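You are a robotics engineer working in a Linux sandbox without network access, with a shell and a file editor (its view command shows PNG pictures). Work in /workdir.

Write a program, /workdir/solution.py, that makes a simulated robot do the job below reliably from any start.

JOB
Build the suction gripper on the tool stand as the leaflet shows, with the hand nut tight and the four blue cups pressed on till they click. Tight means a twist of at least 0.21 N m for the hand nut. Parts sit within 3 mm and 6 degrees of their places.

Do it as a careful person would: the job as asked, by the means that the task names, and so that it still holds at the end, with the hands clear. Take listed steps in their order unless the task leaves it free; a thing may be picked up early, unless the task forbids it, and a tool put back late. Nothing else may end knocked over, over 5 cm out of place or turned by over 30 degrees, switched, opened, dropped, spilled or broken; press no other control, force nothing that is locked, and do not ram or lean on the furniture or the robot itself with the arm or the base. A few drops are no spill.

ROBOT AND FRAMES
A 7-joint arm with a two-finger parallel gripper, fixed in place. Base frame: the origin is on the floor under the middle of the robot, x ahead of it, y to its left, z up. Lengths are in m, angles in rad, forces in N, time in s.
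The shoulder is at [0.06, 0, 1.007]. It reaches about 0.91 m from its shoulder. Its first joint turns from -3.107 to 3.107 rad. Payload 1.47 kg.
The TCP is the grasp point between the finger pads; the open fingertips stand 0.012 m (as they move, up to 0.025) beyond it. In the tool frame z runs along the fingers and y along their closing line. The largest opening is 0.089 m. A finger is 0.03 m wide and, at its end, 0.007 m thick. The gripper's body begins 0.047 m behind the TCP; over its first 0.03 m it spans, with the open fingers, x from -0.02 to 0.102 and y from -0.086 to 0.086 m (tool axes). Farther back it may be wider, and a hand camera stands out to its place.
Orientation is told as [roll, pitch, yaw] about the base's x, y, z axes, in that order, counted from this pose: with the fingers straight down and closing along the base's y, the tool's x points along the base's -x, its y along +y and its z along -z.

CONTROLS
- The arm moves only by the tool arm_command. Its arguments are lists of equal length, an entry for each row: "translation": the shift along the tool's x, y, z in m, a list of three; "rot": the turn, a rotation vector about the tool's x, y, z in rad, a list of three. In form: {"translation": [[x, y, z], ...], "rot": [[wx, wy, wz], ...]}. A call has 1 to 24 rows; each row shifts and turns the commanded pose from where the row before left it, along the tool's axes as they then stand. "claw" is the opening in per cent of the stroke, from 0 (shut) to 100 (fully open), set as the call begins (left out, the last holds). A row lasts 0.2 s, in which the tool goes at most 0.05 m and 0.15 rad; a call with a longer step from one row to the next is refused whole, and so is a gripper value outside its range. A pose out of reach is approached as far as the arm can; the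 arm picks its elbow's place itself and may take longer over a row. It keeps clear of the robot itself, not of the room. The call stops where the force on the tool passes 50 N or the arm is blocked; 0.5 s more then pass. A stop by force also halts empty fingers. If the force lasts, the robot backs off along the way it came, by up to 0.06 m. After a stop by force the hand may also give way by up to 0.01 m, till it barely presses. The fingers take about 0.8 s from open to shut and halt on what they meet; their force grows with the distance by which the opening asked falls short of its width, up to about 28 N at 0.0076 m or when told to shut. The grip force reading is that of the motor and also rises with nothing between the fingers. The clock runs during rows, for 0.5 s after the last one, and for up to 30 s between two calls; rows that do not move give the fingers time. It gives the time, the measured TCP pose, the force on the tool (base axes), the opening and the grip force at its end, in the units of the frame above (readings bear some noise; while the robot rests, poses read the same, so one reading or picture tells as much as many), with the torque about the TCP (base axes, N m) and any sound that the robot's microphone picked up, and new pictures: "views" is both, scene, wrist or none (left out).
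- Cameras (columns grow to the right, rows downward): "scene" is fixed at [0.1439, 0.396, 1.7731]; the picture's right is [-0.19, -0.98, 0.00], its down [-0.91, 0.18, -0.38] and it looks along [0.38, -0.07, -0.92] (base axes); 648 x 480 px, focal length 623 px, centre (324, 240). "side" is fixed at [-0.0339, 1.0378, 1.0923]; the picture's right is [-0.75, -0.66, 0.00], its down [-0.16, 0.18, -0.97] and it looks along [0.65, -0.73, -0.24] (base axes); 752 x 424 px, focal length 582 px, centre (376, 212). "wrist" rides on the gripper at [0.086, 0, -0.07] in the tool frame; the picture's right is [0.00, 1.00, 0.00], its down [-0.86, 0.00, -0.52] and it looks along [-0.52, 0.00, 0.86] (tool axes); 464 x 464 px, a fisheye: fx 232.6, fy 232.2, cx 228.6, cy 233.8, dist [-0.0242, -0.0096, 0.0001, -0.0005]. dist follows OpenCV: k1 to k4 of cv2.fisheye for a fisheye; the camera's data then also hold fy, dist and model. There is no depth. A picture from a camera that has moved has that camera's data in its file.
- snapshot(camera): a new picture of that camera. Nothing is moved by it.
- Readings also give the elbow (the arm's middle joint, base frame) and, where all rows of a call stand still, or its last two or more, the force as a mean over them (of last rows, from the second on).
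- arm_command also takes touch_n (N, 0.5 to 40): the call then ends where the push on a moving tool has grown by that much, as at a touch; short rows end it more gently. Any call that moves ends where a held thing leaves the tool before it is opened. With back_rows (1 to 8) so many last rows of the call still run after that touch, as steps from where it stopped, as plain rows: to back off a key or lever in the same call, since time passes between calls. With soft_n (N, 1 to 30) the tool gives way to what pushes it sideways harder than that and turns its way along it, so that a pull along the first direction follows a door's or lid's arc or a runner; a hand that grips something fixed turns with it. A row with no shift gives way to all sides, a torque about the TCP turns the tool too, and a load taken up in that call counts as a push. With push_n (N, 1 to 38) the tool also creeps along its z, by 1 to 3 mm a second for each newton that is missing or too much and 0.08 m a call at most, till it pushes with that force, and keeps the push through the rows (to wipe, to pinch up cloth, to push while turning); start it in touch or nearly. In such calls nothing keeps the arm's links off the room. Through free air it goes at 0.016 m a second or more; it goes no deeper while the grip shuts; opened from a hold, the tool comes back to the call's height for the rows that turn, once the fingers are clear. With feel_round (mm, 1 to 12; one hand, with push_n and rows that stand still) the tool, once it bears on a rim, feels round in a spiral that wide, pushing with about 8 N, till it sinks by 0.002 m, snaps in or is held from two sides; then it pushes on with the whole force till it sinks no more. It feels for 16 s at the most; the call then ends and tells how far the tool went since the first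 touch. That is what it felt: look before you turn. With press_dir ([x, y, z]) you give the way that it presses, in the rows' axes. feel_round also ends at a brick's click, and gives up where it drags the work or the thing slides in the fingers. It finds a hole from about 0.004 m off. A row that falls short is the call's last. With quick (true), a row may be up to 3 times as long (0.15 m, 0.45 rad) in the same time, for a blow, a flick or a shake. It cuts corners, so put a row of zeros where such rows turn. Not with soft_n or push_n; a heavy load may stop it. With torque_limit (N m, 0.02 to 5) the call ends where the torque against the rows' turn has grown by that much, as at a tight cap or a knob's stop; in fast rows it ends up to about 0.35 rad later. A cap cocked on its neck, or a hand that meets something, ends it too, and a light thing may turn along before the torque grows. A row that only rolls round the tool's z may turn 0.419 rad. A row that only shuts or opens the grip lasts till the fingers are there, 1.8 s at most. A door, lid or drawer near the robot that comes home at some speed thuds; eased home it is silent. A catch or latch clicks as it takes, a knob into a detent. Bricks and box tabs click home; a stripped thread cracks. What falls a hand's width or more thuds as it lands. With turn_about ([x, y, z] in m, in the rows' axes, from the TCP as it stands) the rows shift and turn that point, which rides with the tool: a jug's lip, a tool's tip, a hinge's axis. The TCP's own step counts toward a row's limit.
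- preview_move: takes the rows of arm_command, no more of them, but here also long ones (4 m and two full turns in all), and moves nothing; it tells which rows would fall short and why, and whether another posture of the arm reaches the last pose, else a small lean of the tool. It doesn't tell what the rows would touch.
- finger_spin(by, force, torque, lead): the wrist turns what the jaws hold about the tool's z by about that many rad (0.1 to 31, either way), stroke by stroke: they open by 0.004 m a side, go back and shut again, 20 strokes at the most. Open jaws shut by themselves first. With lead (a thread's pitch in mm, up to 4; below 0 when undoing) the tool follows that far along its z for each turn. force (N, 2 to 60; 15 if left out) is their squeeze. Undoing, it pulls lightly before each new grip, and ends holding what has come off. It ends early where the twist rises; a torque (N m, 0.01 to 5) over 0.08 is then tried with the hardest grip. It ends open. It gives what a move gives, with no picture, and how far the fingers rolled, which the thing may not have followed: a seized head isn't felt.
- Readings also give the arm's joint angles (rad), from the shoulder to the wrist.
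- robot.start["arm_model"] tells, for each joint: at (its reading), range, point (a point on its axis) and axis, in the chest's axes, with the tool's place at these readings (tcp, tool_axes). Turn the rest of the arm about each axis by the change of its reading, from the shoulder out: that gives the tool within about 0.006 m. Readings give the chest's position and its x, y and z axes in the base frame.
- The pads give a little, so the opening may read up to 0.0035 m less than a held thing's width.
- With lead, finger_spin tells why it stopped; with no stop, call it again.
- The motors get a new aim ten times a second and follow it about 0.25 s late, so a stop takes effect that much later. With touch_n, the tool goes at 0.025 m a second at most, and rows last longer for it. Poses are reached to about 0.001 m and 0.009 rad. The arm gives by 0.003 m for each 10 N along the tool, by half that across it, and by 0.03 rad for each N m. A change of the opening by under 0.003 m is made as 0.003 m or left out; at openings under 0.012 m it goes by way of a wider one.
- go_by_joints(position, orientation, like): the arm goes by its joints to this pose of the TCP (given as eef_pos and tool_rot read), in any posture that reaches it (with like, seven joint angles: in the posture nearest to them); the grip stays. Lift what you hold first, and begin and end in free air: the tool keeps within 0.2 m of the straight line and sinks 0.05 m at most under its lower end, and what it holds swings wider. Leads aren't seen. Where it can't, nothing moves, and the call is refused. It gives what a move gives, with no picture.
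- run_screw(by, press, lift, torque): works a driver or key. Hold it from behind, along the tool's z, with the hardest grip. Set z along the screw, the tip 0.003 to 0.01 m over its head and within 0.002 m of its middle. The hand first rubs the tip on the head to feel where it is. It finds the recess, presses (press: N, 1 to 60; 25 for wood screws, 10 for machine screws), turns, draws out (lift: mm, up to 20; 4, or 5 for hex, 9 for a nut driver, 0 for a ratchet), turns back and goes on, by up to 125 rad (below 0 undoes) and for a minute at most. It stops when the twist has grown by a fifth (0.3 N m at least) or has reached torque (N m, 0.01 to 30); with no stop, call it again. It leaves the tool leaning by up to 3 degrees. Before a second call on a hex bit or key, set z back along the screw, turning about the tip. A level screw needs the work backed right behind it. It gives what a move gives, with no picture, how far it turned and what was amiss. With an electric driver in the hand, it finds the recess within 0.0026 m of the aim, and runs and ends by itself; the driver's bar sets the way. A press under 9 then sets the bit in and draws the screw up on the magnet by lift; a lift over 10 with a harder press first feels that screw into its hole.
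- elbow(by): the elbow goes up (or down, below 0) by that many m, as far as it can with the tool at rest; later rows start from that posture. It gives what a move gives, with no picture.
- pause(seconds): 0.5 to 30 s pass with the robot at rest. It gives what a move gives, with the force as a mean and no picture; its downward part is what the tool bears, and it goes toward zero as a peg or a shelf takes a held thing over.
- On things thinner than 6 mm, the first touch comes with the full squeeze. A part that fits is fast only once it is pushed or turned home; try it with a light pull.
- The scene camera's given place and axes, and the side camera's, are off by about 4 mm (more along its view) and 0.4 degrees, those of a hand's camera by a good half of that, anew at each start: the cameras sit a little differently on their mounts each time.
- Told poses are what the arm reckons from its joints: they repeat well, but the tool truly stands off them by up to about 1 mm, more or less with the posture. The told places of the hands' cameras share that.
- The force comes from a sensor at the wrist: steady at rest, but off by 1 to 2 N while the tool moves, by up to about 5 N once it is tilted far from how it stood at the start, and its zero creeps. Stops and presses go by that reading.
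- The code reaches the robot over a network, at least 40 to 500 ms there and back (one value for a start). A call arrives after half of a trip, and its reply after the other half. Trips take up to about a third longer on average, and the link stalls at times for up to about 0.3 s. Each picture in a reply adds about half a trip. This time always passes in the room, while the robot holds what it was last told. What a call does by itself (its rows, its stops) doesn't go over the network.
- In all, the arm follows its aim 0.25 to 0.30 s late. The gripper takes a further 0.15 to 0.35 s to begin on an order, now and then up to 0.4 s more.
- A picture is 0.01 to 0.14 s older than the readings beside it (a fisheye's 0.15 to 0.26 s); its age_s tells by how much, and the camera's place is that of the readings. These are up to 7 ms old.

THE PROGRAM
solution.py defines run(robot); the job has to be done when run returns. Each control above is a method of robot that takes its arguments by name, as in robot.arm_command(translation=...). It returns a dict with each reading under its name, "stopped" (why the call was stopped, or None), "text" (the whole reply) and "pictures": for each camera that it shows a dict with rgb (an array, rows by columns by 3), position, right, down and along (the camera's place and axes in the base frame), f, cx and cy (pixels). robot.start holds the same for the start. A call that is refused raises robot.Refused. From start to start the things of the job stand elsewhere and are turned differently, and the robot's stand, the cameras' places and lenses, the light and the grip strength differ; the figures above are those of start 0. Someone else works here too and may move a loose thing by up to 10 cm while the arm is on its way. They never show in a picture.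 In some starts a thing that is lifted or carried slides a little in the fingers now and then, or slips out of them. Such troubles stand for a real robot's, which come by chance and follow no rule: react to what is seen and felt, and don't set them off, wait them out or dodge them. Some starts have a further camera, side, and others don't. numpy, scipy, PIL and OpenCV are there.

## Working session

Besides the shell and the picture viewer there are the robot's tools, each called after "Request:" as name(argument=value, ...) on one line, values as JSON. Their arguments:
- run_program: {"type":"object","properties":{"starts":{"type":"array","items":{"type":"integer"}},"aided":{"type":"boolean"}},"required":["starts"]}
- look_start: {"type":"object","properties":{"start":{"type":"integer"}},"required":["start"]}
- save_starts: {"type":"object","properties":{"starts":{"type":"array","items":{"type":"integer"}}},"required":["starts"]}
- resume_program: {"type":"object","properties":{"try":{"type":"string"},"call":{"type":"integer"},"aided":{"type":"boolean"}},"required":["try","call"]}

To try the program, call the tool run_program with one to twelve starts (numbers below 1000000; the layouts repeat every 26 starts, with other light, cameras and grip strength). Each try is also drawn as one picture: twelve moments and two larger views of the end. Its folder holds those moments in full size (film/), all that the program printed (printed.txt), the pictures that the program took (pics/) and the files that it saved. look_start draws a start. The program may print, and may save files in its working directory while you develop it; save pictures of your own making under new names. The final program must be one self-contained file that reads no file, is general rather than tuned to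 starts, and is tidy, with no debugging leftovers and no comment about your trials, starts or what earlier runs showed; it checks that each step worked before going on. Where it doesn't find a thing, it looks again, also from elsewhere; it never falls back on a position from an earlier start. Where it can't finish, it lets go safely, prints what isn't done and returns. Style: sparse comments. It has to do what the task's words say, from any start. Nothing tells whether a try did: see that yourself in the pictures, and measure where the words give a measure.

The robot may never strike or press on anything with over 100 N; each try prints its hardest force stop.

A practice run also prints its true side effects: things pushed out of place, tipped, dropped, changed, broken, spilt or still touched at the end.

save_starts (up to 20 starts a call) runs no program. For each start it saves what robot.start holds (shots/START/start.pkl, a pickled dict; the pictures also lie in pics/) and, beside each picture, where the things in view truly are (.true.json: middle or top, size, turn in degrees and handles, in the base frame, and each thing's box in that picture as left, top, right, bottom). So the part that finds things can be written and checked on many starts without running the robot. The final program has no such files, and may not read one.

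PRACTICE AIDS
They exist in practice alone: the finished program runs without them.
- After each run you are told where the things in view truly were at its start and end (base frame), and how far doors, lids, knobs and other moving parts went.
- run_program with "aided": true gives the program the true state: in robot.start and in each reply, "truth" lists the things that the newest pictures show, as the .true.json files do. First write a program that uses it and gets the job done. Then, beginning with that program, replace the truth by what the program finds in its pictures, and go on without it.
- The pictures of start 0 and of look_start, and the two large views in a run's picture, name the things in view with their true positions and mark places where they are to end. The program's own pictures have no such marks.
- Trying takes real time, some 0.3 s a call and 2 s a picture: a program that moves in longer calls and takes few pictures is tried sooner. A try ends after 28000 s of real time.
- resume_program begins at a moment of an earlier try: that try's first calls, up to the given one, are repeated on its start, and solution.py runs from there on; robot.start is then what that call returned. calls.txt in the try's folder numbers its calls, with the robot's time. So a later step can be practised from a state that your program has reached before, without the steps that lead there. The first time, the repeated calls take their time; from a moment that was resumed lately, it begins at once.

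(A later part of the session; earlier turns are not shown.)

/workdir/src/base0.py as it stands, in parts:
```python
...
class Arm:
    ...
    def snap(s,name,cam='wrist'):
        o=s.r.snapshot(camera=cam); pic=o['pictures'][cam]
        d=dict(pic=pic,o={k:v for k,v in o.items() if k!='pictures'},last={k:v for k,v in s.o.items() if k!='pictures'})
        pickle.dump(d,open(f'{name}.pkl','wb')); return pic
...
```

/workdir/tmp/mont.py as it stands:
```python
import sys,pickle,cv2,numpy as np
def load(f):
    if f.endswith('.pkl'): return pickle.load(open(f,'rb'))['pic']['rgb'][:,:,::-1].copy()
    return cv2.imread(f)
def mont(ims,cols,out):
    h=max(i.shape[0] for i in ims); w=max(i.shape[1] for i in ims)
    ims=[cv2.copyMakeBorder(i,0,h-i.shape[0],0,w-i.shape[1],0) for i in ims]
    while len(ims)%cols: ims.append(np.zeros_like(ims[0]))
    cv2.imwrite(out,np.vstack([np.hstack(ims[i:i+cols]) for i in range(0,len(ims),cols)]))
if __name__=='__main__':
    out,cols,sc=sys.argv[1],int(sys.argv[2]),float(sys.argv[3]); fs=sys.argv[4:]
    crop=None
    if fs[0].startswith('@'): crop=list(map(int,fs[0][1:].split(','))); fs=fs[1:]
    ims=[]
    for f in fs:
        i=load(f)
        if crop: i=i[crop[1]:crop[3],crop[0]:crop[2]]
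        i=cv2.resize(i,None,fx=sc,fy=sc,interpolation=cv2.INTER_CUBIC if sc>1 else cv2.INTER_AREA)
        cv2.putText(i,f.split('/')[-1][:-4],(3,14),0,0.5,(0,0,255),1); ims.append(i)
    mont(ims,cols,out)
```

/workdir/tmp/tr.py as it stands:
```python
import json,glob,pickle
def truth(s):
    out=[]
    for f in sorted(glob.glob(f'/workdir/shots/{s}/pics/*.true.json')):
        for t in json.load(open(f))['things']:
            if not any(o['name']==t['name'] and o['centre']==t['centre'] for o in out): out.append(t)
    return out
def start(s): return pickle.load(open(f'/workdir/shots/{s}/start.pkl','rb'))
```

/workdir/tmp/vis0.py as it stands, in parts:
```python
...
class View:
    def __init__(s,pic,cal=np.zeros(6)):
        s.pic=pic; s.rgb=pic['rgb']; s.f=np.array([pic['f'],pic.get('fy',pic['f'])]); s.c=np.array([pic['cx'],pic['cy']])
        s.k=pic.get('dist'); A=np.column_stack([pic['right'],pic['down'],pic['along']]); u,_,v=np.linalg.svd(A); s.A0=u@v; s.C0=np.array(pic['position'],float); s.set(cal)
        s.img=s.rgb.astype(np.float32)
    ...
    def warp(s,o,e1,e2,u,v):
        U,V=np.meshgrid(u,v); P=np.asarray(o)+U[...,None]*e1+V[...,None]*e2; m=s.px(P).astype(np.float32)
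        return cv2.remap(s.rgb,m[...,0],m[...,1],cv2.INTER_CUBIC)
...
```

```bash
cd /workdir; cat > tmp/m4.py <<'E'
from vis0 import *
from mont import mont
from tr import *
ims=[]
for s in [1,2,4,5,6,7,8,13,14,16,22,25]:
    d=start(s); v=View(d['pictures']['scene']); r=[t for t in truth(s) if 'retainer' in t['name']][0]['centre']; c=np.array([r[0]-.1,r[1]-.17,.74])
    u=np.arange(-.5,.6,.002); vv=np.arange(.5,-.35,-.002)
    im=v.warp(c,np.array([0,-1.,0]),np.array([1.,0,0]),u,vv)[:,:,::-1].copy(); cv2.putText(im,str(s),(5,25),0,.8,(0,0,255),2)
    for x in(.2,.25): y=int((.5-x)/.002); im[y,::3]=(0,255,0)
    ims.append(im)
mont(ims,4,'a.png')
E
cd tmp; python3 m4.py
```

```text
(no output)
```

View /workdir/tmp/a.png

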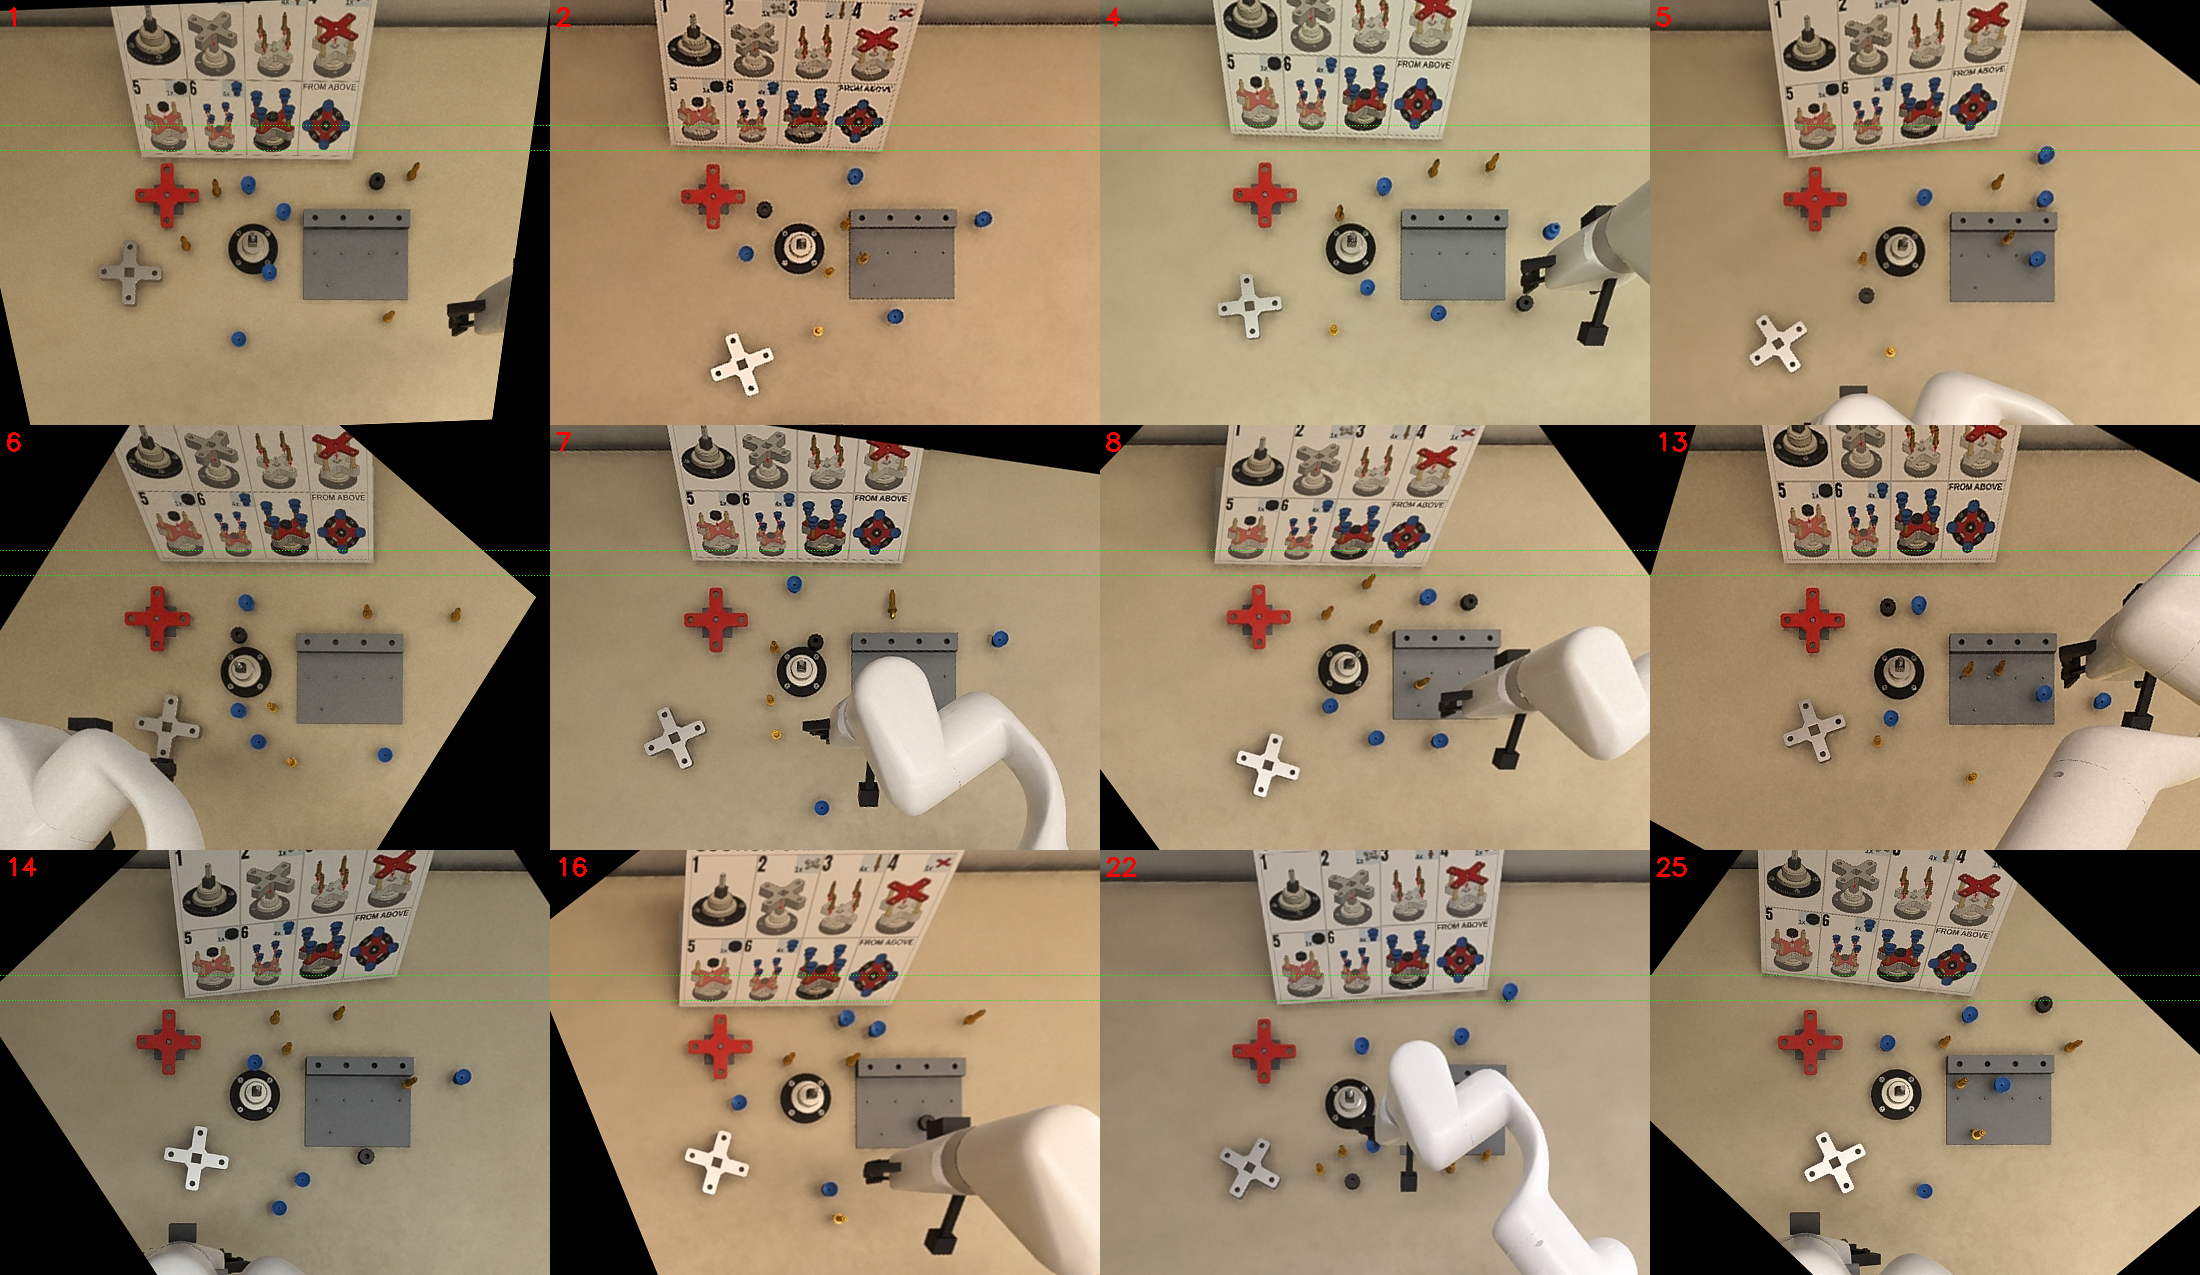

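```bash
cd /workdir; cat > src/a_geom.py <<'E'
"""Builds the suction gripper: manifold, four stems, retainer, hand nut, four cups."""
import itertools

import cv2
import numpy as np
from scipy.spatial.transform import Rotation

MM = 1e-3
UP = np.array([0.0, 0.0, 1.0])
QUARTER = np.pi / 2


def turn(vector):
    return Rotation.from_rotvec(vector).as_matrix()


def turn_vector(R):
    return Rotation.from_matrix(R).as_rotvec()


def yawed(angle):
    return turn(UP * angle)


def wrap(angle, period=2 * np.pi):
    return (angle + period / 2) % period - period / 2


def length(v):
    return np.linalg.norm(v, axis=-1)


def unit(v):
    return v / (length(v)[..., None] + 1e-12)


def flat(angle):
    return np.array([np.cos(angle), np.sin(angle), 0.0])


def turn_between(a, b):
    axis = np.cross(a, b)
    return turn(unit(axis) * np.arctan2(length(axis), a @ b))


class Pose:
    def __init__(self, p=(0, 0, 0), R=None):
        self.p = np.array(p, float)
        self.R = np.eye(3) if R is None else np.array(R, float)

    def __mul__(self, other):
        return Pose(self(other.p), self.R @ other.R)

    def __call__(self, points):
        return np.asarray(points) @ self.R.T + self.p

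    def inv(self):
        return Pose(-self.p @ self.R, self.R.T)

    def local(self, points):
        return (points - self.p) @ self.R

    def shifted(self, by):
        return Pose(self.p + by, self.R)

    def turned(self, R, about):
        return Pose(about + R @ (self.p - about), R @ self.R)

    @property
    def axis(self):
        return self.R[:, 2]

    @property
    def yaw(self):
        return np.arctan2(self.R[1, 0], self.R[0, 0])

    @property
    def lean(self):
        return np.arccos(np.clip(self.R[2, 2], -1, 1))

E
cat > src/b_shapes.py <<'E'

# ---------------------------------------------------------------- shapes (tables in mm)

def ring(r, z, centre=(0, 0), step=1.6, start=0.0, span=2 * np.pi):
    n = max(3, int(min(r * span / step, 80)))
    a = start + (np.arange(n) + 0.5) * span / n
    points = np.column_stack([centre[0] + r * np.cos(a), centre[1] + r * np.sin(a), np.full(n, z)])
    return np.hstack([points * MM, np.column_stack([-np.sin(a), np.cos(a), np.zeros(n)])])


def line(a, b, step=2.5):
    a, b = np.array(a, float), np.array(b, float)
    n = max(2, int(length(b - a) / step))
    points = a + (b - a) * (np.arange(n)[:, None] + 0.5) / n
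    return np.hstack([points * MM, np.tile(unit(b - a), (n, 1))])


def fourfold(edges):
    turns = [yawed(k * QUARTER).T for k in range(4)]
    return np.vstack([np.hstack([edges[:, :3] @ R, edges[:, 3:] @ R]) for R in turns])


class Round:
    """A turned part. outer and bore list (radius, height); an edge row is a point and its tangent."""

    def __init__(self, name, outer, rings, bore=((-1, 0), (-1, 100)), extra=(), walls=None):
        self.name = name
        self.outer, self.bore = np.array(outer, float), np.array(bore, float)
        self.radius, self.height = self.outer.max(0) * MM
        self.middle = np.array([0, 0, self.height / 2])
        self.fixed = np.vstack([ring(r, z) for r, z in rings] + list(extra))
        self.walls = walls or [(a, b) for a, b in zip(outer, outer[1:]) if b[1] - a[1] > 3]
        heights = np.union1d(np.arange(0, self.height / MM, 4), self.outer[:, 1])
        self.cloud = np.vstack([ring(np.interp(z, *self.outer.T[::-1]), z, step=4)[:, :3] for z in heights])

    def inside(self, points, margin=0.3):
        r, z = np.hypot(points[..., 0], points[..., 1]) / MM, points[..., 2] / MM
        return ((r < np.interp(z, *self.outer.T[::-1]) - margin) & (r > np.interp(z, *self.bore.T[::-1]) + margin)
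                & (z > margin) & (z < self.height / MM - margin))

    def edges(self, eye):
        rows = [self.fixed]
        away, bearing = np.hypot(eye[0], eye[1]) / MM + 1e-9, np.arctan2(eye[1], eye[0])
        for (r0, z0), (r1, z1) in self.walls:
            grazing = (r0 + (r1 - r0) * (eye[2] / MM - z0) / (z1 - z0)) / away
            if abs(grazing) < 0.95:
                for side in (-1, 1):
                    out = flat(bearing + side * np.arccos(grazing))
                    rows.append(line(out * r0 + UP * z0, out * r1 + UP * z1, 1.6))
        return np.vstack(rows)


class Cross:
    """A four-armed plate with a hole near the end of each arm."""

    def __init__(self, name, height, hole, centre_edges):
        self.name, self.hole = name, hole
        self.radius, self.height = 64 * MM, height * MM
        self.middle = np.array([0, 0, self.height / 2])
        rims = [np.vstack([line((22, 13, z), (57, 13, z)), line((22, -13, z), (57, -13, z)),
                           line((63, -7, z), (63, 7, z)), line((20.5, 14, z), (14, 20.5, z)),
                           ring(6, z, (57, 7), 2.5, 0, QUARTER), ring(6, z, (57, -7), 2.5, -QUARTER, QUARTER)])
                for z in (height, 0)]
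        self.top = np.vstack([fourfold(np.vstack([rims[0], ring(hole, height, (50, 0), 2)])), centre_edges])
        self.fixed = np.vstack([self.top, fourfold(rims[1])])
        grid = np.mgrid[-63:64:4.5, -13:14:6.5, 0:height:3j].reshape(3, -1).T * MM
        self.cloud = np.vstack([grid, grid[:, [1, 0, 2]]])

    def inside(self, points, margin=0.3):
        xy, z = np.abs(points[..., :2]) / MM, points[..., 2] / MM
        along, across = xy.max(-1), xy.min(-1)
        arm = np.hypot(np.maximum(along - 57, 0), np.maximum(across - 7, 0)) < 6 - margin
        solid = (arm | (along + across < 34.5 - margin)) & (np.hypot(along - 50, across) > self.hole + margin)
        return solid & (np.hypot(along, across) > 6 + margin) & (z > margin) & (z < self.height / MM - margin)

    def edges(self, eye):
        return self.fixed


class Boxes:
    """A union of boxes, each given as x, y and z ranges."""

    def __init__(self, name, boxes, edges=None):
        self.name = name
        spans = np.array(boxes, float).reshape(-1, 3, 2) * MM
        self.centres, self.halves = spans.mean(2), np.ptp(spans, axis=2) / 2
        self.middle = (spans[:, :, 0].min(0) + spans[:, :, 1].max(0)) / 2
        self.radius = length(spans[:, :, 1].max(0) - self.middle)
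        self.fixed = edges

    def distance(self, points):
        nearest = np.inf
        for centre, half in zip(self.centres, self.halves):
            gap = np.abs(points - centre) - half
            nearest = np.minimum(nearest, length(np.maximum(gap, 0)) + np.minimum(gap.max(-1), 0))
        return nearest

    def inside(self, points, margin=0.3):
        return self.distance(points) < -margin * MM

    def edges(self, eye):
        return self.fixed

    @property
    def cloud(self):
        tops = [np.mgrid[lo[0]:hi[0] + 1e-6:0.005, lo[1]:hi[1] + 1e-6:0.005, hi[2]:hi[2]:1j].reshape(3, -1).T
                for lo, hi in zip(self.centres - self.halves, self.centres + self.halves)]
        return np.vstack(tops)


def tip_reach(width):
    """How far the fingertips stand beyond the TCP at this opening."""
    return np.sqrt(0.055 ** 2 - (width / 2 - 0.0089) ** 2) - 0.030


def hand_shape(width):
    w, tip = width / 2 / MM, tip_reach(width) / MM
    boxes = [(-21, 21, -56, 56, -80, -46), (-45, 45, -58, 58, -290, -80), (20, 104, -22, 22, -115, -50),
             (-18, 18, -w - 47, w + 47, -90, tip - 61)]
    for side in (-1, 1):
        for half, thick, lo, hi in ((15.5, 7, 19, 0), (16, 12, 42, 18), (18, 17, 56, 41), (18, 29, 66, 51)):
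            boxes.append((-half, half, *sorted((side * w, side * (w + thick))), tip - lo, tip - hi))
    return Boxes("hand", boxes)


STEM = Round("stem", [(4.7, 0), (4.7, 14), (9.5, 14.01), (9.5, 18), (5.9, 18.01), (5.9, 50.6), (3.95, 50.61),
                      (3.95, 57.6), (3, 58.8)],
             [(4.5, 0), (9.5, 14), (9.5, 18), (5.8, 50.6), (3.8, 58), (1.7, 58.8)])
CUP = Round("cup", [(8.8, 0), (8.8, 10.5), (13.9, 14.5), (10.5, 19.5), (14.9, 27.3)],
            [(8.8, 0), (13.9, 14.5), (14.9, 27.3), (2.2, 19.5)], bore=[(2.2, 0), (2.2, 19.5), (14.9, 27.4)])
NUT = Round("nut", [(15.3, 0), (15.3, 17.5), (14.4, 18.8)], [(15.3, 0.5), (14.6, 18.7), (5.25, 18.8)],
            bore=[(5.25, 0), (5.25, 19)])
MANIFOLD = Cross("manifold", 19.9, 5.7, fourfold(line((9.75, -9, 19.9), (9.75, 9, 19.9), 2)))
RETAINER = Cross("retainer", 4.8, 6.9, ring(5.9, 4.8, step=2))
STAND = Round("stand", [(50, 0), (50, 6), (31.4, 6.01), (31.4, 14.5), (20, 14.51), (20, 26), (22.5, 28), (22.5, 31),
                        (19.6, 34), (9.5, 34.01), (9.5, 52), (4.8, 52.01), (4.8, 76), (4.2, 77)],
              [(50, 0), (50, 6), (31.35, 14.5), (4.2, 76.5)], walls=[((4.8, 55), (4.8, 74))],
              extra=[fourfold(ring(5.6, 8.8, (29.1, 29.1), 2.5))])

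SEAT, STUD_TOP = 34 * MM, 77 * MM
DECK = SEAT + 20 * MM
SPIGOT, COLLAR, SOCKET, HOLE_CIRCLE = 14 * MM, 4 * MM, 8 * MM, 50 * MM

E
cat > src/c_vision.py <<'E'

# ---------------------------------------------------------------- measuring in pictures

class View:
    """A picture and its camera. trim holds the corrections of the camera's place, turn and centre."""

    def __init__(self, picture, trim=None):
        self.rgb = picture["rgb"].astype(np.float32)
        self.focal = np.array([picture["f"], picture.get("fy", picture["f"])])
        self.told_centre = np.array([picture["cx"], picture["cy"]])
        self.dist = picture.get("dist") if picture.get("model") == "fisheye" else None
        u, _, v = np.linalg.svd(np.column_stack([picture["right"], picture["down"], picture["along"]]))
        self.told = Pose(picture["position"], u @ v)
        self.blockers = []
        self.retrim(np.zeros(8) if trim is None else trim)

    def retrim(self, trim):
        self.camera = self.told * Pose(trim[:3], turn(trim[3:6]))
        self.centre = self.told_centre + trim[6:]

    def bend(self, angle):
        return 1 + np.polyval([*self.dist[::-1], 0], angle ** 2)

    def pixels(self, points):
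        q = self.camera.local(points)
        if self.dist is None:
            return q[..., :2] / np.maximum(q[..., 2:], 1e-3) * self.focal + self.centre
        r = np.hypot(q[..., 0], q[..., 1]) + 1e-12
        angle = np.arctan2(r, q[..., 2])
        return q[..., :2] * (angle * self.bend(angle) / r)[..., None] * self.focal + self.centre

    def in_frame(self, pixels):
        size = np.array(self.rgb.shape[1::-1])
        ok = ((pixels > 3) & (pixels < size - 4)).all(-1)
        return ok if self.dist is None else ok & (length(pixels - self.centre) < 1.03 * self.focal[0])

    def sample(self, pixels, image=None, how=cv2.INTER_LINEAR):
        image = self.rgb if image is None else image
        spots = pixels.reshape(-1, 2).astype(np.float32)
        padded = np.resize(spots, (len(spots) // 512 + 1, 512, 2))
        values = cv2.remap(image, padded, None, how, borderMode=cv2.BORDER_REPLICATE)
        return values.reshape((-1,) + image.shape[2:])[:len(spots)].reshape(pixels.shape[:-1] + image.shape[2:])

    def hidden(self, points, solids):
        """Which of the points lie behind one of the (shape, pose) pairs."""
        rays = unit(self.camera.p - points)
        ranges = length(self.camera.p - points)
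        hit = np.zeros(len(points), bool)
        for shape, pose in solids:
            size = np.hypot(shape.radius, shape.middle[2])
            offsets = pose(shape.middle) - points
            nearest = (offsets * rays).sum(1)
            close = ~hit & (length(offsets - rays * nearest[:, None]) < size) & (nearest > -size)
            if not close.any():
                continue
            first, last = np.maximum(nearest[close] - size, 0.8 * MM), np.minimum(nearest + size, ranges - 0.035)[close]
            steps = first[:, None] + (last - first)[:, None] * np.linspace(0, 1, 70) ** 1.5
            samples = points[close, None] + rays[close, None] * steps[..., None]
            margin = -0.8 if shape.name == "hand" else 0.3
            hit[close] = shape.inside(pose.local(samples), margin).any(1) & (last > first)
        return hit

    def outline(self, shape, pose, others=()):
        """The shape's edges that this picture shows."""
        edges = shape.edges(pose.local(self.camera.p))
        edges = edges[self.in_frame(self.pixels(pose(edges[:, :3])))]
        return edges[~self.hidden(pose(edges[:, :3]), [(shape, pose), *self.blockers, *others])]

    def measure(self, edges, pose, reach):
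        """For each model edge: its point, the image normal, pixels per metre across it, the miss and a weight."""
        points = pose(edges[:, :3])
        pixels = self.pixels(points)
        slopes = np.stack([self.pixels(points + d * 1e-4) - pixels for d in np.eye(3)], -1) / 1e-4
        along = unit(np.einsum("nij,nj->ni", slopes, edges[:, 3:] @ pose.R.T))
        normal = along[:, ::-1] * [1, -1]
        steps = np.arange(-reach - 1.5, reach + 1.51, 0.25)
        lines = pixels[:, None] + steps[:, None] * normal[:, None]
        profile = sum(self.sample(lines + k * along[:, None], how=cv2.INTER_CUBIC) for k in (-0.8, 0, 0.8)) / 3
        contrast = length(profile[:, 6:] - profile[:, :-6]) * np.sqrt(140 / (profile[:, 3:-3].mean(2) + 40))
        before, peak, after, steps = contrast[:, :-2], contrast[:, 1:-1], contrast[:, 2:], steps[4:-4]
        merit = np.where((peak >= before) & (peak > after), peak, 0) ** 0.7 * np.exp(-0.5 * (steps / reach) ** 2)
        at = np.arange(len(edges)), merit.argmax(1)
        miss = steps[at[1]] + 0.125 * (before[at] - after[at]) / np.minimum(before[at] - 2 * peak[at] + after[at], -1e-6)
        weight = np.clip((peak[at] - 12) / 40, 0, 1) * (merit[at] > 0)
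        return points, normal, np.einsum("ni,nij->nj", normal, slopes), np.clip(miss, -reach - 1, reach + 1), weight


def robust_step(rows, miss, weight, scale, stiffness, pull):
    """One weighted least-squares step with outliers played down; stiffness and pull are the prior's."""
    step = np.zeros(rows.shape[1])
    for widen in (2.5, 1.6, 1.2, 1, 1):
        w = weight / (1 + ((miss - rows @ step) / (scale * widen)) ** 2) ** 2 / 0.7 ** 2
        step = np.linalg.solve(rows.T @ (rows * w[:, None]) + stiffness, rows.T @ (w * miss) + stiffness @ pull)
    return step


def fit(view, shape, prior, spread, axes=np.eye(3), start=None, reach=5, others=()):
    """Moves the shape onto its edges in the picture. spread is the prior's doubt in mm and degrees along axes.

    Returns the pose and the share of its edges that were met.
    """
    pose = start or prior
    spread = np.array(spread, float) * np.repeat([MM, np.pi / 180], 3)
    basis = np.kron(np.eye(2), axes)
    stiffness = basis @ np.diag(spread ** -2) @ basis.T
    for stage, span in enumerate(np.maximum(np.array([1, 0.8, 0.6, 0.4, 0.25, 0, 0]) * reach, 1.3)):
        if stage in (0, 4):
            edges = view.outline(shape, pose, others)
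        if len(edges) < 12:
            return pose, 0.0
        points, _, slopes, miss, weight = view.measure(edges, pose, span)
        middle = pose(shape.middle)
        rows = np.hstack([slopes, np.cross(points - middle, slopes)])
        pull = np.r_[prior(shape.middle) - middle, turn_vector(prior.R @ pose.R.T)]
        step = robust_step(rows, miss, weight, 0.45 * span, stiffness, pull)
        pose = pose.turned(turn(step[3:]), middle).shifted(step[:3])
    return pose, float(np.mean((np.abs(miss - rows @ step) < 0.8) & (weight > 0.1)))


def calibrate(views, stand):
    """Finds the hand camera's trim and the stand's pose together from several views of the stand."""
    count = len(views)
    doubt = np.r_[[20 * MM] * 2, 0.6 * MM, 0.2, [2.5 * MM] * 3, [0.005] * 3, 1.5, 1.5,
                  np.tile([0.35 * MM] * 3 + [0.0007] * 3, count)]
    state = np.zeros(len(doubt))
    for span in (5, 4, 3, 2, 1.5, 1.3, 1.3):
        pose = Pose(stand.p + state[:3], yawed(state[3]) @ stand.R)
        blocks, misses, weights = [], [], []
        for i, view in enumerate(views):
            own = slice(12 + 6 * i, 18 + 6 * i)
            view.retrim(state[4:12] + np.r_[state[own], 0, 0])
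            points, normal, slopes, miss, weight = view.measure(view.outline(STAND, pose), pose, span)
            rows = np.zeros((len(miss), len(state)))
            rows[:, :3], rows[:, 3] = slopes, np.cross(points - pose.p, slopes)[:, 2]
            rows[:, 4:10] = rows[:, own] = -np.hstack(
                [slopes @ view.camera.R, np.cross(points - view.camera.p, slopes) @ view.camera.R])
            rows[:, 10:12] = normal
            blocks.append(rows)
            misses.append(miss)
            weights.append(weight)
        state += robust_step(np.vstack(blocks), np.concatenate(misses), np.concatenate(weights), 0.45 * span,
                             np.diag(doubt ** -2), -state)
    return state[4:12], Pose(stand.p + state[:3], yawed(state[3]) @ stand.R)

E
cat > tmp/dev.py <<'E'
import sys,pickle,glob,time
sys.path.insert(0,'/workdir/tmp')
exec(''.join(open(f).read() for f in sorted(glob.glob('/workdir/src/[a-y]_*.py'))))
from mont import mont
np.set_printoptions(precision=3,suppress=True,linewidth=200)
def L(f): return pickle.load(open(f,'rb'))
def overlay(view,items,size=600,pad=10):
    us=[view.pixels(p(view.outline(s,p,[o for o in items if o[1] is not p])[:,:3])) for s,p in items]; u=np.vstack(us); lo=u.min(0)-pad; sc=size/(u.max(0)+pad-lo).max()
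    im=cv2.warpAffine(view.rgb,np.array([[sc,0,-lo[0]*sc],[0,sc,-lo[1]*sc]]),(size,size),flags=cv2.INTER_CUBIC).clip(0,255).astype(np.uint8)[:,:,::-1].copy()
    for u,c in zip(us,[(0,255,0),(255,255,0),(255,0,255)]*9):
        for q in (u-lo)*sc: cv2.circle(im,tuple(q.round().astype(int)),1,c,-1)
    return im
E
cat > tmp/t1.py <<'E'
from dev import *
r='../runs/003_start0/'; r4='../runs/004_start0/'
for names in (['high','st1','st3','st4','st5'],['st1','st4','st5'],['st2','st3']):
    V=[View(L(r+n+'.pkl')['pic']) for n in names]
    t=time.time(); trim,st=calibrate(V,Pose([.591,.349,.74])); print(trim*([1e3]*6+[1,1]),st.p*1e3,st.yaw,time.time()-t)
    if len(names)==5: T=trim
for f,s,p in [(r+'man1',MANIFOLD,Pose([.509,.6,.74],yawed(.25))),(r4+'manA',MANIFOLD,Pose([.509,.6,.74],yawed(.25))),(r+'man0',MANIFOLD,Pose([.509,.6,.74],yawed(.25))),(r+'ret1',RETAINER,Pose([.69,.52,.756])),(r+'ret0',RETAINER,Pose([.69,.52,.756])),(r+'stem1',STEM,Pose([.455,.302,.74])),(r4+'stemA',STEM,Pose([.454,.302,.74])),(r4+'stemB',STEM,Pose([.454,.302,.74])),(r4+'cupA',CUP,Pose([.471,-.041,.74])),(r4+'cupB',CUP,Pose([.471,-.041,.74])),(r4+'nutA',NUT,Pose([.569,.453,.74])),(r+'st3',NUT,Pose([.569,.453,.74]))]:
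    v=View(L(f+'.pkl')['pic'],T); t=time.time()
    for sp in ([5,5,.3,.1,.1,5],[5,5,5,3,3,5]):
        q,ok=fit(v,s,p,sp); print(f[-6:],s.name,q.p*1e3,round(np.degrees(q.yaw),2),round(np.degrees(q.lean),2),round(ok,2),end=' | ')
    print(round(time.time()-t,2))
E
cd tmp; python3 t1.py
```

```text
[-1.297 -0.97   0.626 -1.539  2.787  1.413 -1.196 -0.623] [588.974 350.344 740.532] -0.004344133416878473 0.15294170379638672
[-1.381 -0.636  0.896 -0.784  2.985  1.748 -1.267 -0.371] [588.969 350.37  740.299] -0.004091212153383702 0.06807351112365723
[ 0.034 -0.146  1.337 -1.173  3.082 -0.267 -1.245 -0.495] [589.194 348.323 740.363] -0.006266490058264359 0.0481569766998291
0/man1 manifold [506.834 600.892 739.189] 14.83 0.02 0.93 | 0/man1 manifold [506.757 600.801 738.628] 14.83 0.45 0.95 | 0.06
0/manA manifold [506.609 600.788 739.319] 14.82 0.03 0.93 | 0/manA manifold [506.635 600.723 738.941] 14.83 0.29 0.96 | 0.05
0/man0 manifold [506.475 601.498 739.714] 14.88 0.0 0.99 | 0/man0 manifold [506.368 601.427 738.467] 14.86 0.39 0.96 | 0.05
0/ret1 retainer [689.87  519.116 755.594] -0.59 0.05 0.87 | 0/ret1 retainer [689.922 519.141 755.472] -0.59 0.26 0.87 | 0.06
0/ret0 retainer [690.09  519.258 755.633] -0.6 0.04 0.94 | 0/ret0 retainer [690.21  519.345 755.217] -0.66 0.31 0.93 | 0.05
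/stem1 stem [451.627 302.799 740.023] -0.11 0.01 0.86 | /stem1 stem [451.721 302.838 740.133] -0.08 0.07 0.85 | 0.02
/stemA stem [451.54  302.065 739.79 ] -2.37 0.02 0.85 | /stemA stem [451.782 301.163 738.827] -0.13 0.21 0.88 | 0.02
/stemB stem [452.006 302.261 739.971] -0.18 0.03 0.85 | /stemB stem [452.08  302.254 739.924] -0.06 0.15 0.84 | 0.02
0/cupA cup [469.088 -40.397 739.65 ] -0.01 0.02 0.81 | 0/cupA cup [469.057 -40.623 739.493] -0.01 0.2 0.8 | 0.02
0/cupB cup [469.358 -39.962 740.146] -0.6 0.03 0.9 | 0/cupB cup [469.48  -39.832 740.208] -0.43 0.36 0.91 | 0.02
0/nutA nut [567.443 452.372 739.843] 0.02 0.01 0.61 | 0/nutA nut [567.183 452.196 738.24 ] -0.54 0.83 0.72 | 0.02
t0/st3 nut [568.095 453.315 739.916] -0.0 0.01 0.63 | t0/st3 nut [562.901 456.009 732.081] 0.91 3.79 0.84 | 0.02
```

```bash
cd /workdir; cat > src/d_arm.py <<'E'

# ---------------------------------------------------------------- the arm

SHOULDER = np.array([0.06, 0.0, 1.007])
FINGERS_DOWN = np.diag([-1.0, 1.0, -1.0])
STROKE = 0.0887
LENS, LENS_PITCH = np.array([0.0855, 0.0, -0.0705]), 0.542


def bearing(p):
    return np.arctan2(p[1] - SHOULDER[1], p[0] - SHOULDER[0])


def attitude(heading, tilt):
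    """Tool axes with the camera on the side of heading and the fingers leaning that way by tilt."""
    x = flat(heading) * np.cos(tilt) + UP * np.sin(tilt)
    z = flat(heading) * np.sin(tilt) - UP * np.cos(tilt)
    return np.column_stack([x, np.cross(z, x), z])


def slack(hand):
    """How far the arm is from being stretched at this pose."""
    to_wrist = hand.p - 0.247 * hand.axis - SHOULDER
    along = to_wrist @ hand.axis
    return 0.6487 - np.hypot(along, length(to_wrist - along * hand.axis) - 0.076)


class Arm:
    def __init__(self, robot):
        self.robot = robot
        self.trim = np.zeros(8)
        self.read(robot.start)
        self.aim = self.hand

    def read(self, reply):
        self.reply = reply
        self.hand = Pose(reply["eef_pos"], Rotation.from_euler("xyz", reply["tool_rot"]).as_matrix() @ FINGERS_DOWN)
        self.force = np.array(reply["contact_force"])
        self.width = reply["width"]
        return reply

    def rows(self, goals, step, swing):
        shifts, turns, at = [], [], self.aim
        for goal in goals:
            spin = turn_vector(at.R.T @ goal.R)
            count = max(1, int(np.ceil(max(length(goal.p - at.p) / step, length(spin) / swing))))
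            for i in range(count):
                shifts.append(((goal.p - at.p) / count @ at.R @ turn(spin * i / count)).tolist())
                turns.append((spin / count).tolist())
            at = goal
        return shifts, turns

    def move(self, *goals, step=0.04, swing=0.12, rest=0, opening=None, **options):
        """Goes through the poses. Returns False if the robot ended the move early."""
        shifts, turns = self.rows(goals, step, swing)
        shifts, turns = shifts + [[0, 0, 0]] * rest, turns + [[0, 0, 0]] * rest
        if opening is not None:
            options["claw"] = float(np.clip(100 * opening / STROKE, 0, 100))
        for i in range(0, len(shifts), 24):
            self.read(self.robot.arm_command(translation=shifts[i:i + 24], rot=turns[i:i + 24], **options))
            if self.reply["stopped"]:
                self.aim = self.hand
                return False
        self.aim = goals[-1] if goals else self.aim
        if "push_n" in options or "soft_n" in options:
            self.aim = self.hand
        return True

    def grip(self, opening):
        self.move(rest=1, opening=opening)

    def by_joints(self, goal):
        angles = Rotation.from_matrix(goal.R @ FINGERS_DOWN).as_euler("xyz")
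        like = [float(bearing(goal.p)), 0.2, 0.0, 1.8, 0.0, 0.8, 0.0]
        self.read(self.robot.go_by_joints(position=goal.p.tolist(), orientation=angles.tolist(), like=like))
        self.aim = self.hand if self.reply["stopped"] else goal

    def look(self):
        view = View(self.robot.snapshot(camera="wrist")["pictures"]["wrist"], self.trim)
        view.hand = self.hand
        view.blockers = [(hand_shape(self.width), self.hand)]
        return view

E
cat > src/dbg.py <<'E'
import pickle
np.set_printoptions(precision=2,suppress=True,linewidth=200)
class Tap:
    """records every picture with the last reading"""
    def __init__(s,r): s.r=r; s.n=0; s.last=r.start; s.calls=0
    def __getattr__(s,k):
        v=getattr(s.r,k)
        if k in('start','Refused'): return v
        def f(**kw):
            o=v(**kw)
            if k!='preview_move': s.calls+=1
            if 'eef_pos' in o: s.last=o
            for cam,pic in o.get('pictures',{}).items():
                pickle.dump(dict(pic=pic,cam=cam,truth=o.get('truth'),last={a:b for a,b in s.last.items() if a not in('pictures','truth')}),open(f'v{s.calls:03d}.pkl','wb'))
            return o
        return f
def show(a,tag=''):
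    o=a.reply; extra={k:v for k,v in o.items() if k not in('stopped','text','pictures','truth','time','eef_pos','tool_rot','contact_force','torque','width','grip_force','joint angles','elbow','chest position','chest axes','arm_model')}
    print(f'[{a.robot.calls}]',tag,'p',a.hand.p*1e3,'err',(a.hand.p-a.aim.p)*1e3,turn_vector(a.hand.R@a.aim.R.T)*1e3,'F',o['contact_force'],'T',o['torque'],'w',o['width'],o['grip_force'],o['stopped'] or '',extra or '')
def ps(q): return f'{q.p*1e3} yaw {np.degrees(q.yaw):.2f} ax {np.degrees(q.axis[:2])}'
def eye(t,dist,head,tilt,ang=0.):
    R=attitude(head,tilt); return Pose(np.array(t)-R@(LENS+dist*np.array([-np.sin(LENS_PITCH+ang),0,np.cos(LENS_PITCH+ang)])),R)
E
cat > src/e3.py <<'E'
def run(robot):
    a=Arm(Tap(robot))
    st=Pose([0.59,0.35,0.74]); az=bearing(st.p)
    a.by_joints(Pose([0.45,0.26,1.0],attitude(az,0.3)))
    V=[]
    for h,t in((0,.54),(1.3,0),(-1.3,0)):
        a.move(eye(st.p+UP*.04,.2,az+h,t),rest=1); V.append(a.look())
    a.trim,st=calibrate(V,st); print(a.trim*1e3,ps(st))
    man=Pose([.507,.601,.74],yawed(np.radians(15)))
    head=man.yaw; tilt=.35; R=attitude(head,tilt)
    tip=tip_reach(.026)
    low=man.p-flat(head)*.052+UP*.003
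    g=Pose(low-R@np.array([-.015,0,tip]),R); print('slack',slack(g))
    a.move(a.aim.shifted(UP*.05),g.shifted(UP*.12),g.shifted(UP*.04),rest=1,opening=.05); show(a,'pre')
    v=a.look(); m2,ok=fit(v,MANIFOLD,man,[5,5,.3,.1,.1,5]); print(ps(m2),ok)
    g=m2*man.inv()*g
    a.move(g.shifted(UP*.04)); show(a)
    for i in range(4): a.move(a.aim.shifted(np.array([.0003,0,0]))); show(a,'x')
    for i in range(4): a.move(a.aim.shifted(np.array([-.0003,0,0]))); show(a,'-x')
    for i in range(3): a.move(a.aim.turned(yawed(.003),a.aim.p)); show(a,'yaw'); print(turn_vector(a.look().told.R@v.told.R.T)*1e3)
    a.move(g.shifted(UP*.04),g,step=.015,rest=1); show(a,'down')
    a.grip(0); show(a,'grip')
    held=a.hand.inv()*m2
    v=a.look(); m3,ok=fit(v,MANIFOLD,m2,[3,3,3,3,3,3]); print(ps(m3),ok)
    a.move(a.aim.shifted(UP*.02),step=.01); a.move(a.aim.shifted(UP*.11),rest=2); show(a,'lifted')
    v=a.look(); m3,ok=fit(v,MANIFOLD,a.hand*held,[3,3,3,3,3,3]); print(ps(m3),ok); held=a.hand.inv()*m3
    goal=st.shifted(UP*SEAT)
    a.move(goal.shifted(UP*.09)*held.inv(),goal.shifted(UP*.05)*held.inv(),rest=1); show(a,'over')
    for h in(.05,.026,.021):
        v=a.look(); m3,ok=fit(v,MANIFOLD,a.hand*held,[3,3,3,3,3,3]); held=a.hand.inv()*m3
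        s2,ok2=fit(v,STAND,st,[3,3,.5,.05,.05,.5],others=[(MANIFOLD,m3)]); print(ps(m3),ok,'|',ps(s2),ok2)
        goal=s2.shifted(UP*SEAT)
        a.move(goal.shifted(UP*h)*m3.inv()*a.aim,step=.01,rest=1); show(a,'al')
    v=a.look(); m3,ok=fit(v,MANIFOLD,a.hand*held,[3,3,3,3,3,3]); print(ps(m3))
    a.move(a.aim.shifted(-UP*.026),step=.004,touch_n=6); show(a,'touch'); print(a.reply['text'])
    a.move(rest=2); show(a,'rest')
    v=a.look(); m3,ok=fit(v,MANIFOLD,a.hand*held,[3,3,3,3,3,3]); print(ps(m3),ok)
    a.grip(.045); show(a,'open')
    a.move(a.aim.shifted(UP*.08),rest=1); show(a,'up')
    v=a.look(); m3,ok=fit(v,MANIFOLD,goal,[3,3,3,3,3,3]); print(ps(m3),ok)
E
cat src/[a-d]_*.py src/dbg.py src/e3.py > solution.py
```

```text
(no output)
```

Request:
run_program(starts=[0])

```text
start 0: the program ran to its end; ended at 49 s after 44 calls; force stops 0; side effects: none; picture: runs/005_start0/film.png
truly, at the start (base frame, m): cross manifold middle [0.507, 0.601, 0.75], turned 15.0 degrees; cross retainer middle [0.69, 0.52, 0.758], turned -90.0 degrees; brass stem middle [0.67, 0.344, 0.769], turned 136.0 degrees; brass stem middle [0.743, 0.258, 0.769], turned -3.0 degrees; brass stem middle [0.454, 0.302, 0.769], turned -47.0 degrees; brass stem middle [0.7, 0.27, 0.769], turned 123.0 degrees; suction cup middle [0.52, 0.288, 0.754], turned 115.0 degrees; suction cup middle [0.399, 0.265, 0.754], turned -6.0 degrees; suction cup middle [0.555, 0.188, 0.759], turned -150.0 degrees; suction cup middle [0.471, -0.041, 0.754], turned -88.0 degrees; hand nut middle [0.569, 0.453, 0.749], turned -63.0 degrees
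truly, at the end (base frame, m): cross manifold middle [0.591, 0.35, 0.785], turned 0.0 degrees; cross retainer middle [0.69, 0.52, 0.758], turned -90.0 degrees; brass stem middle [0.67, 0.344, 0.769], turned 136.0 degrees; brass stem middle [0.743, 0.258, 0.769], turned -3.0 degrees; brass stem middle [0.454, 0.302, 0.769], turned -47.0 degrees; brass stem middle [0.7, 0.27, 0.769], turned 123.0 degrees; suction cup middle [0.52, 0.288, 0.754], turned 115.0 degrees; suction cup middle [0.399, 0.265, 0.754], turned -6.0 degrees; suction cup middle [0.555, 0.188, 0.759], turned -150.0 degrees; suction cup middle [0.471, -0.041, 0.754], turned -88.0 degrees; hand nut middle [0.569, 0.453, 0.749], turned -63.0 degrees; leaflet middle [0.904, 0.449, 0.873], turned -88.0 degrees
5.24] yaw -0.51 ax [ 0.12 -0.13] 0.8333333333333334 | [588.8  350.26 740.83] yaw -0.44 ax [-0.01  0.  ] 0.9041095890410958
[35] al p [542.5 349.9 832.7] err [ 0.2  -0.71  0.33] [ 1.39 -0.98 -4.56] F [0.0, 0.2, -2.7] T [0.0, 0.15, -0.01] w 0.026 28.1  {"joints allow a turn about the tool's z of": [2.967, -4.363]}
[589.21 350.04 800.67] yaw -0.43 ax [0.29 0.01] 0.8481012658227848 | [588.86 350.32 740.71] yaw -0.38 ax [0.   0.01] 0.7619047619047619
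[37] al p [541.9 350.1 827.7] err [ 0.11 -0.76  0.53] [-0.41 -0.86  5.06] F [0.1, 0.5, -2.5] T [-0.05, 0.16, -0.04] w 0.026 27.9  {"joints allow a turn about the tool's z of": [2.967, -4.363]}
[588.61 350.8  795.8 ] yaw 0.01 ax [0.28 0.08]
[39] touch p [542.3 350.2 805.7] err [0. 0. 0.] [0. 0. 0.] F [-0.5, -0.4, -2.2] T [-0.01, 0.1, -0.03] w 0.026 27.6 stopped in row 7: the force on the tool changed by as much as was asked; the commanded pose now lies on the row's line, as far along as the tool got {"joints allow a turn about the tool's z of": [2.967, -4.538], 'stopped in row 7': "the force on the tool changed by as much as was asked; the commanded pose now lies on the row's line, as far along as the tool got"}
time: 44.8
eef_pos: [0.5423, 0.3502, 0.8057]
tool_rot: [0.0, 0.349, -3.134]
contact_force: [-0.5, -0.4, -2.2]
torque: [-0.01, 0.1, -0.03]
width: 0.026
grip_force: 27.6
joint angles: [0.838, 0.494, -0.185, 1.979, -0.323, 0.421, 0.958]
elbow: [0.1909, 0.13, 1.241]
joints allow a turn about the tool's z of: [2.967, -4.538]
chest position: [0.0001, 0.0001, 1.007]
chest axes: [[1.0, 0.0, 0.0], [0.0, 1.0, 0.0], [0.0, 0.0, 1.0]]
stopped in row 7: the force on the tool changed by as much as was asked; the commanded pose now lies on the row's line, as far along as the tool got
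[40] rest p [542.5 350.2 805.7] err [0.2 0.  0. ] [-0. -0. -2.] F [-0.4, -0.6, -2.8] T [0.01, 0.1, -0.02] w 0.026 27.9  {'mean force': [-0.44, -0.44, -2.62], "joints allow a turn about the tool's z of": [2.967, -4.538]}
[589.46 350.26 774.09] yaw -0.09 ax [0.18 0.12] 0.8158995815899581
[42] open p [542.5 350.2 805.8] err [0.2 0.  0.1] [ 1.88  0.01 -1.32] F [0.1, 0.1, 0.0] T [0.01, 0.04, 0.0] w 0.045 0.1  {'mean force': [-0.14, -0.12, -0.69], "joints allow a turn about the tool's z of": [2.967, -4.538]}
[43] up p [541.6 350.7 885.5] err [-0.7  0.5 -0.2] [0. 0. 0.] F [0.0, 0.0, -0.2] T [0.02, 0.01, 0.0] w 0.045 0.1  {"joints allow a turn about the tool's z of": [2.967, -4.189]}
[590.26 350.07 773.43] yaw -0.02 ax [-0.42  0.48] 0.9117647058823529
```

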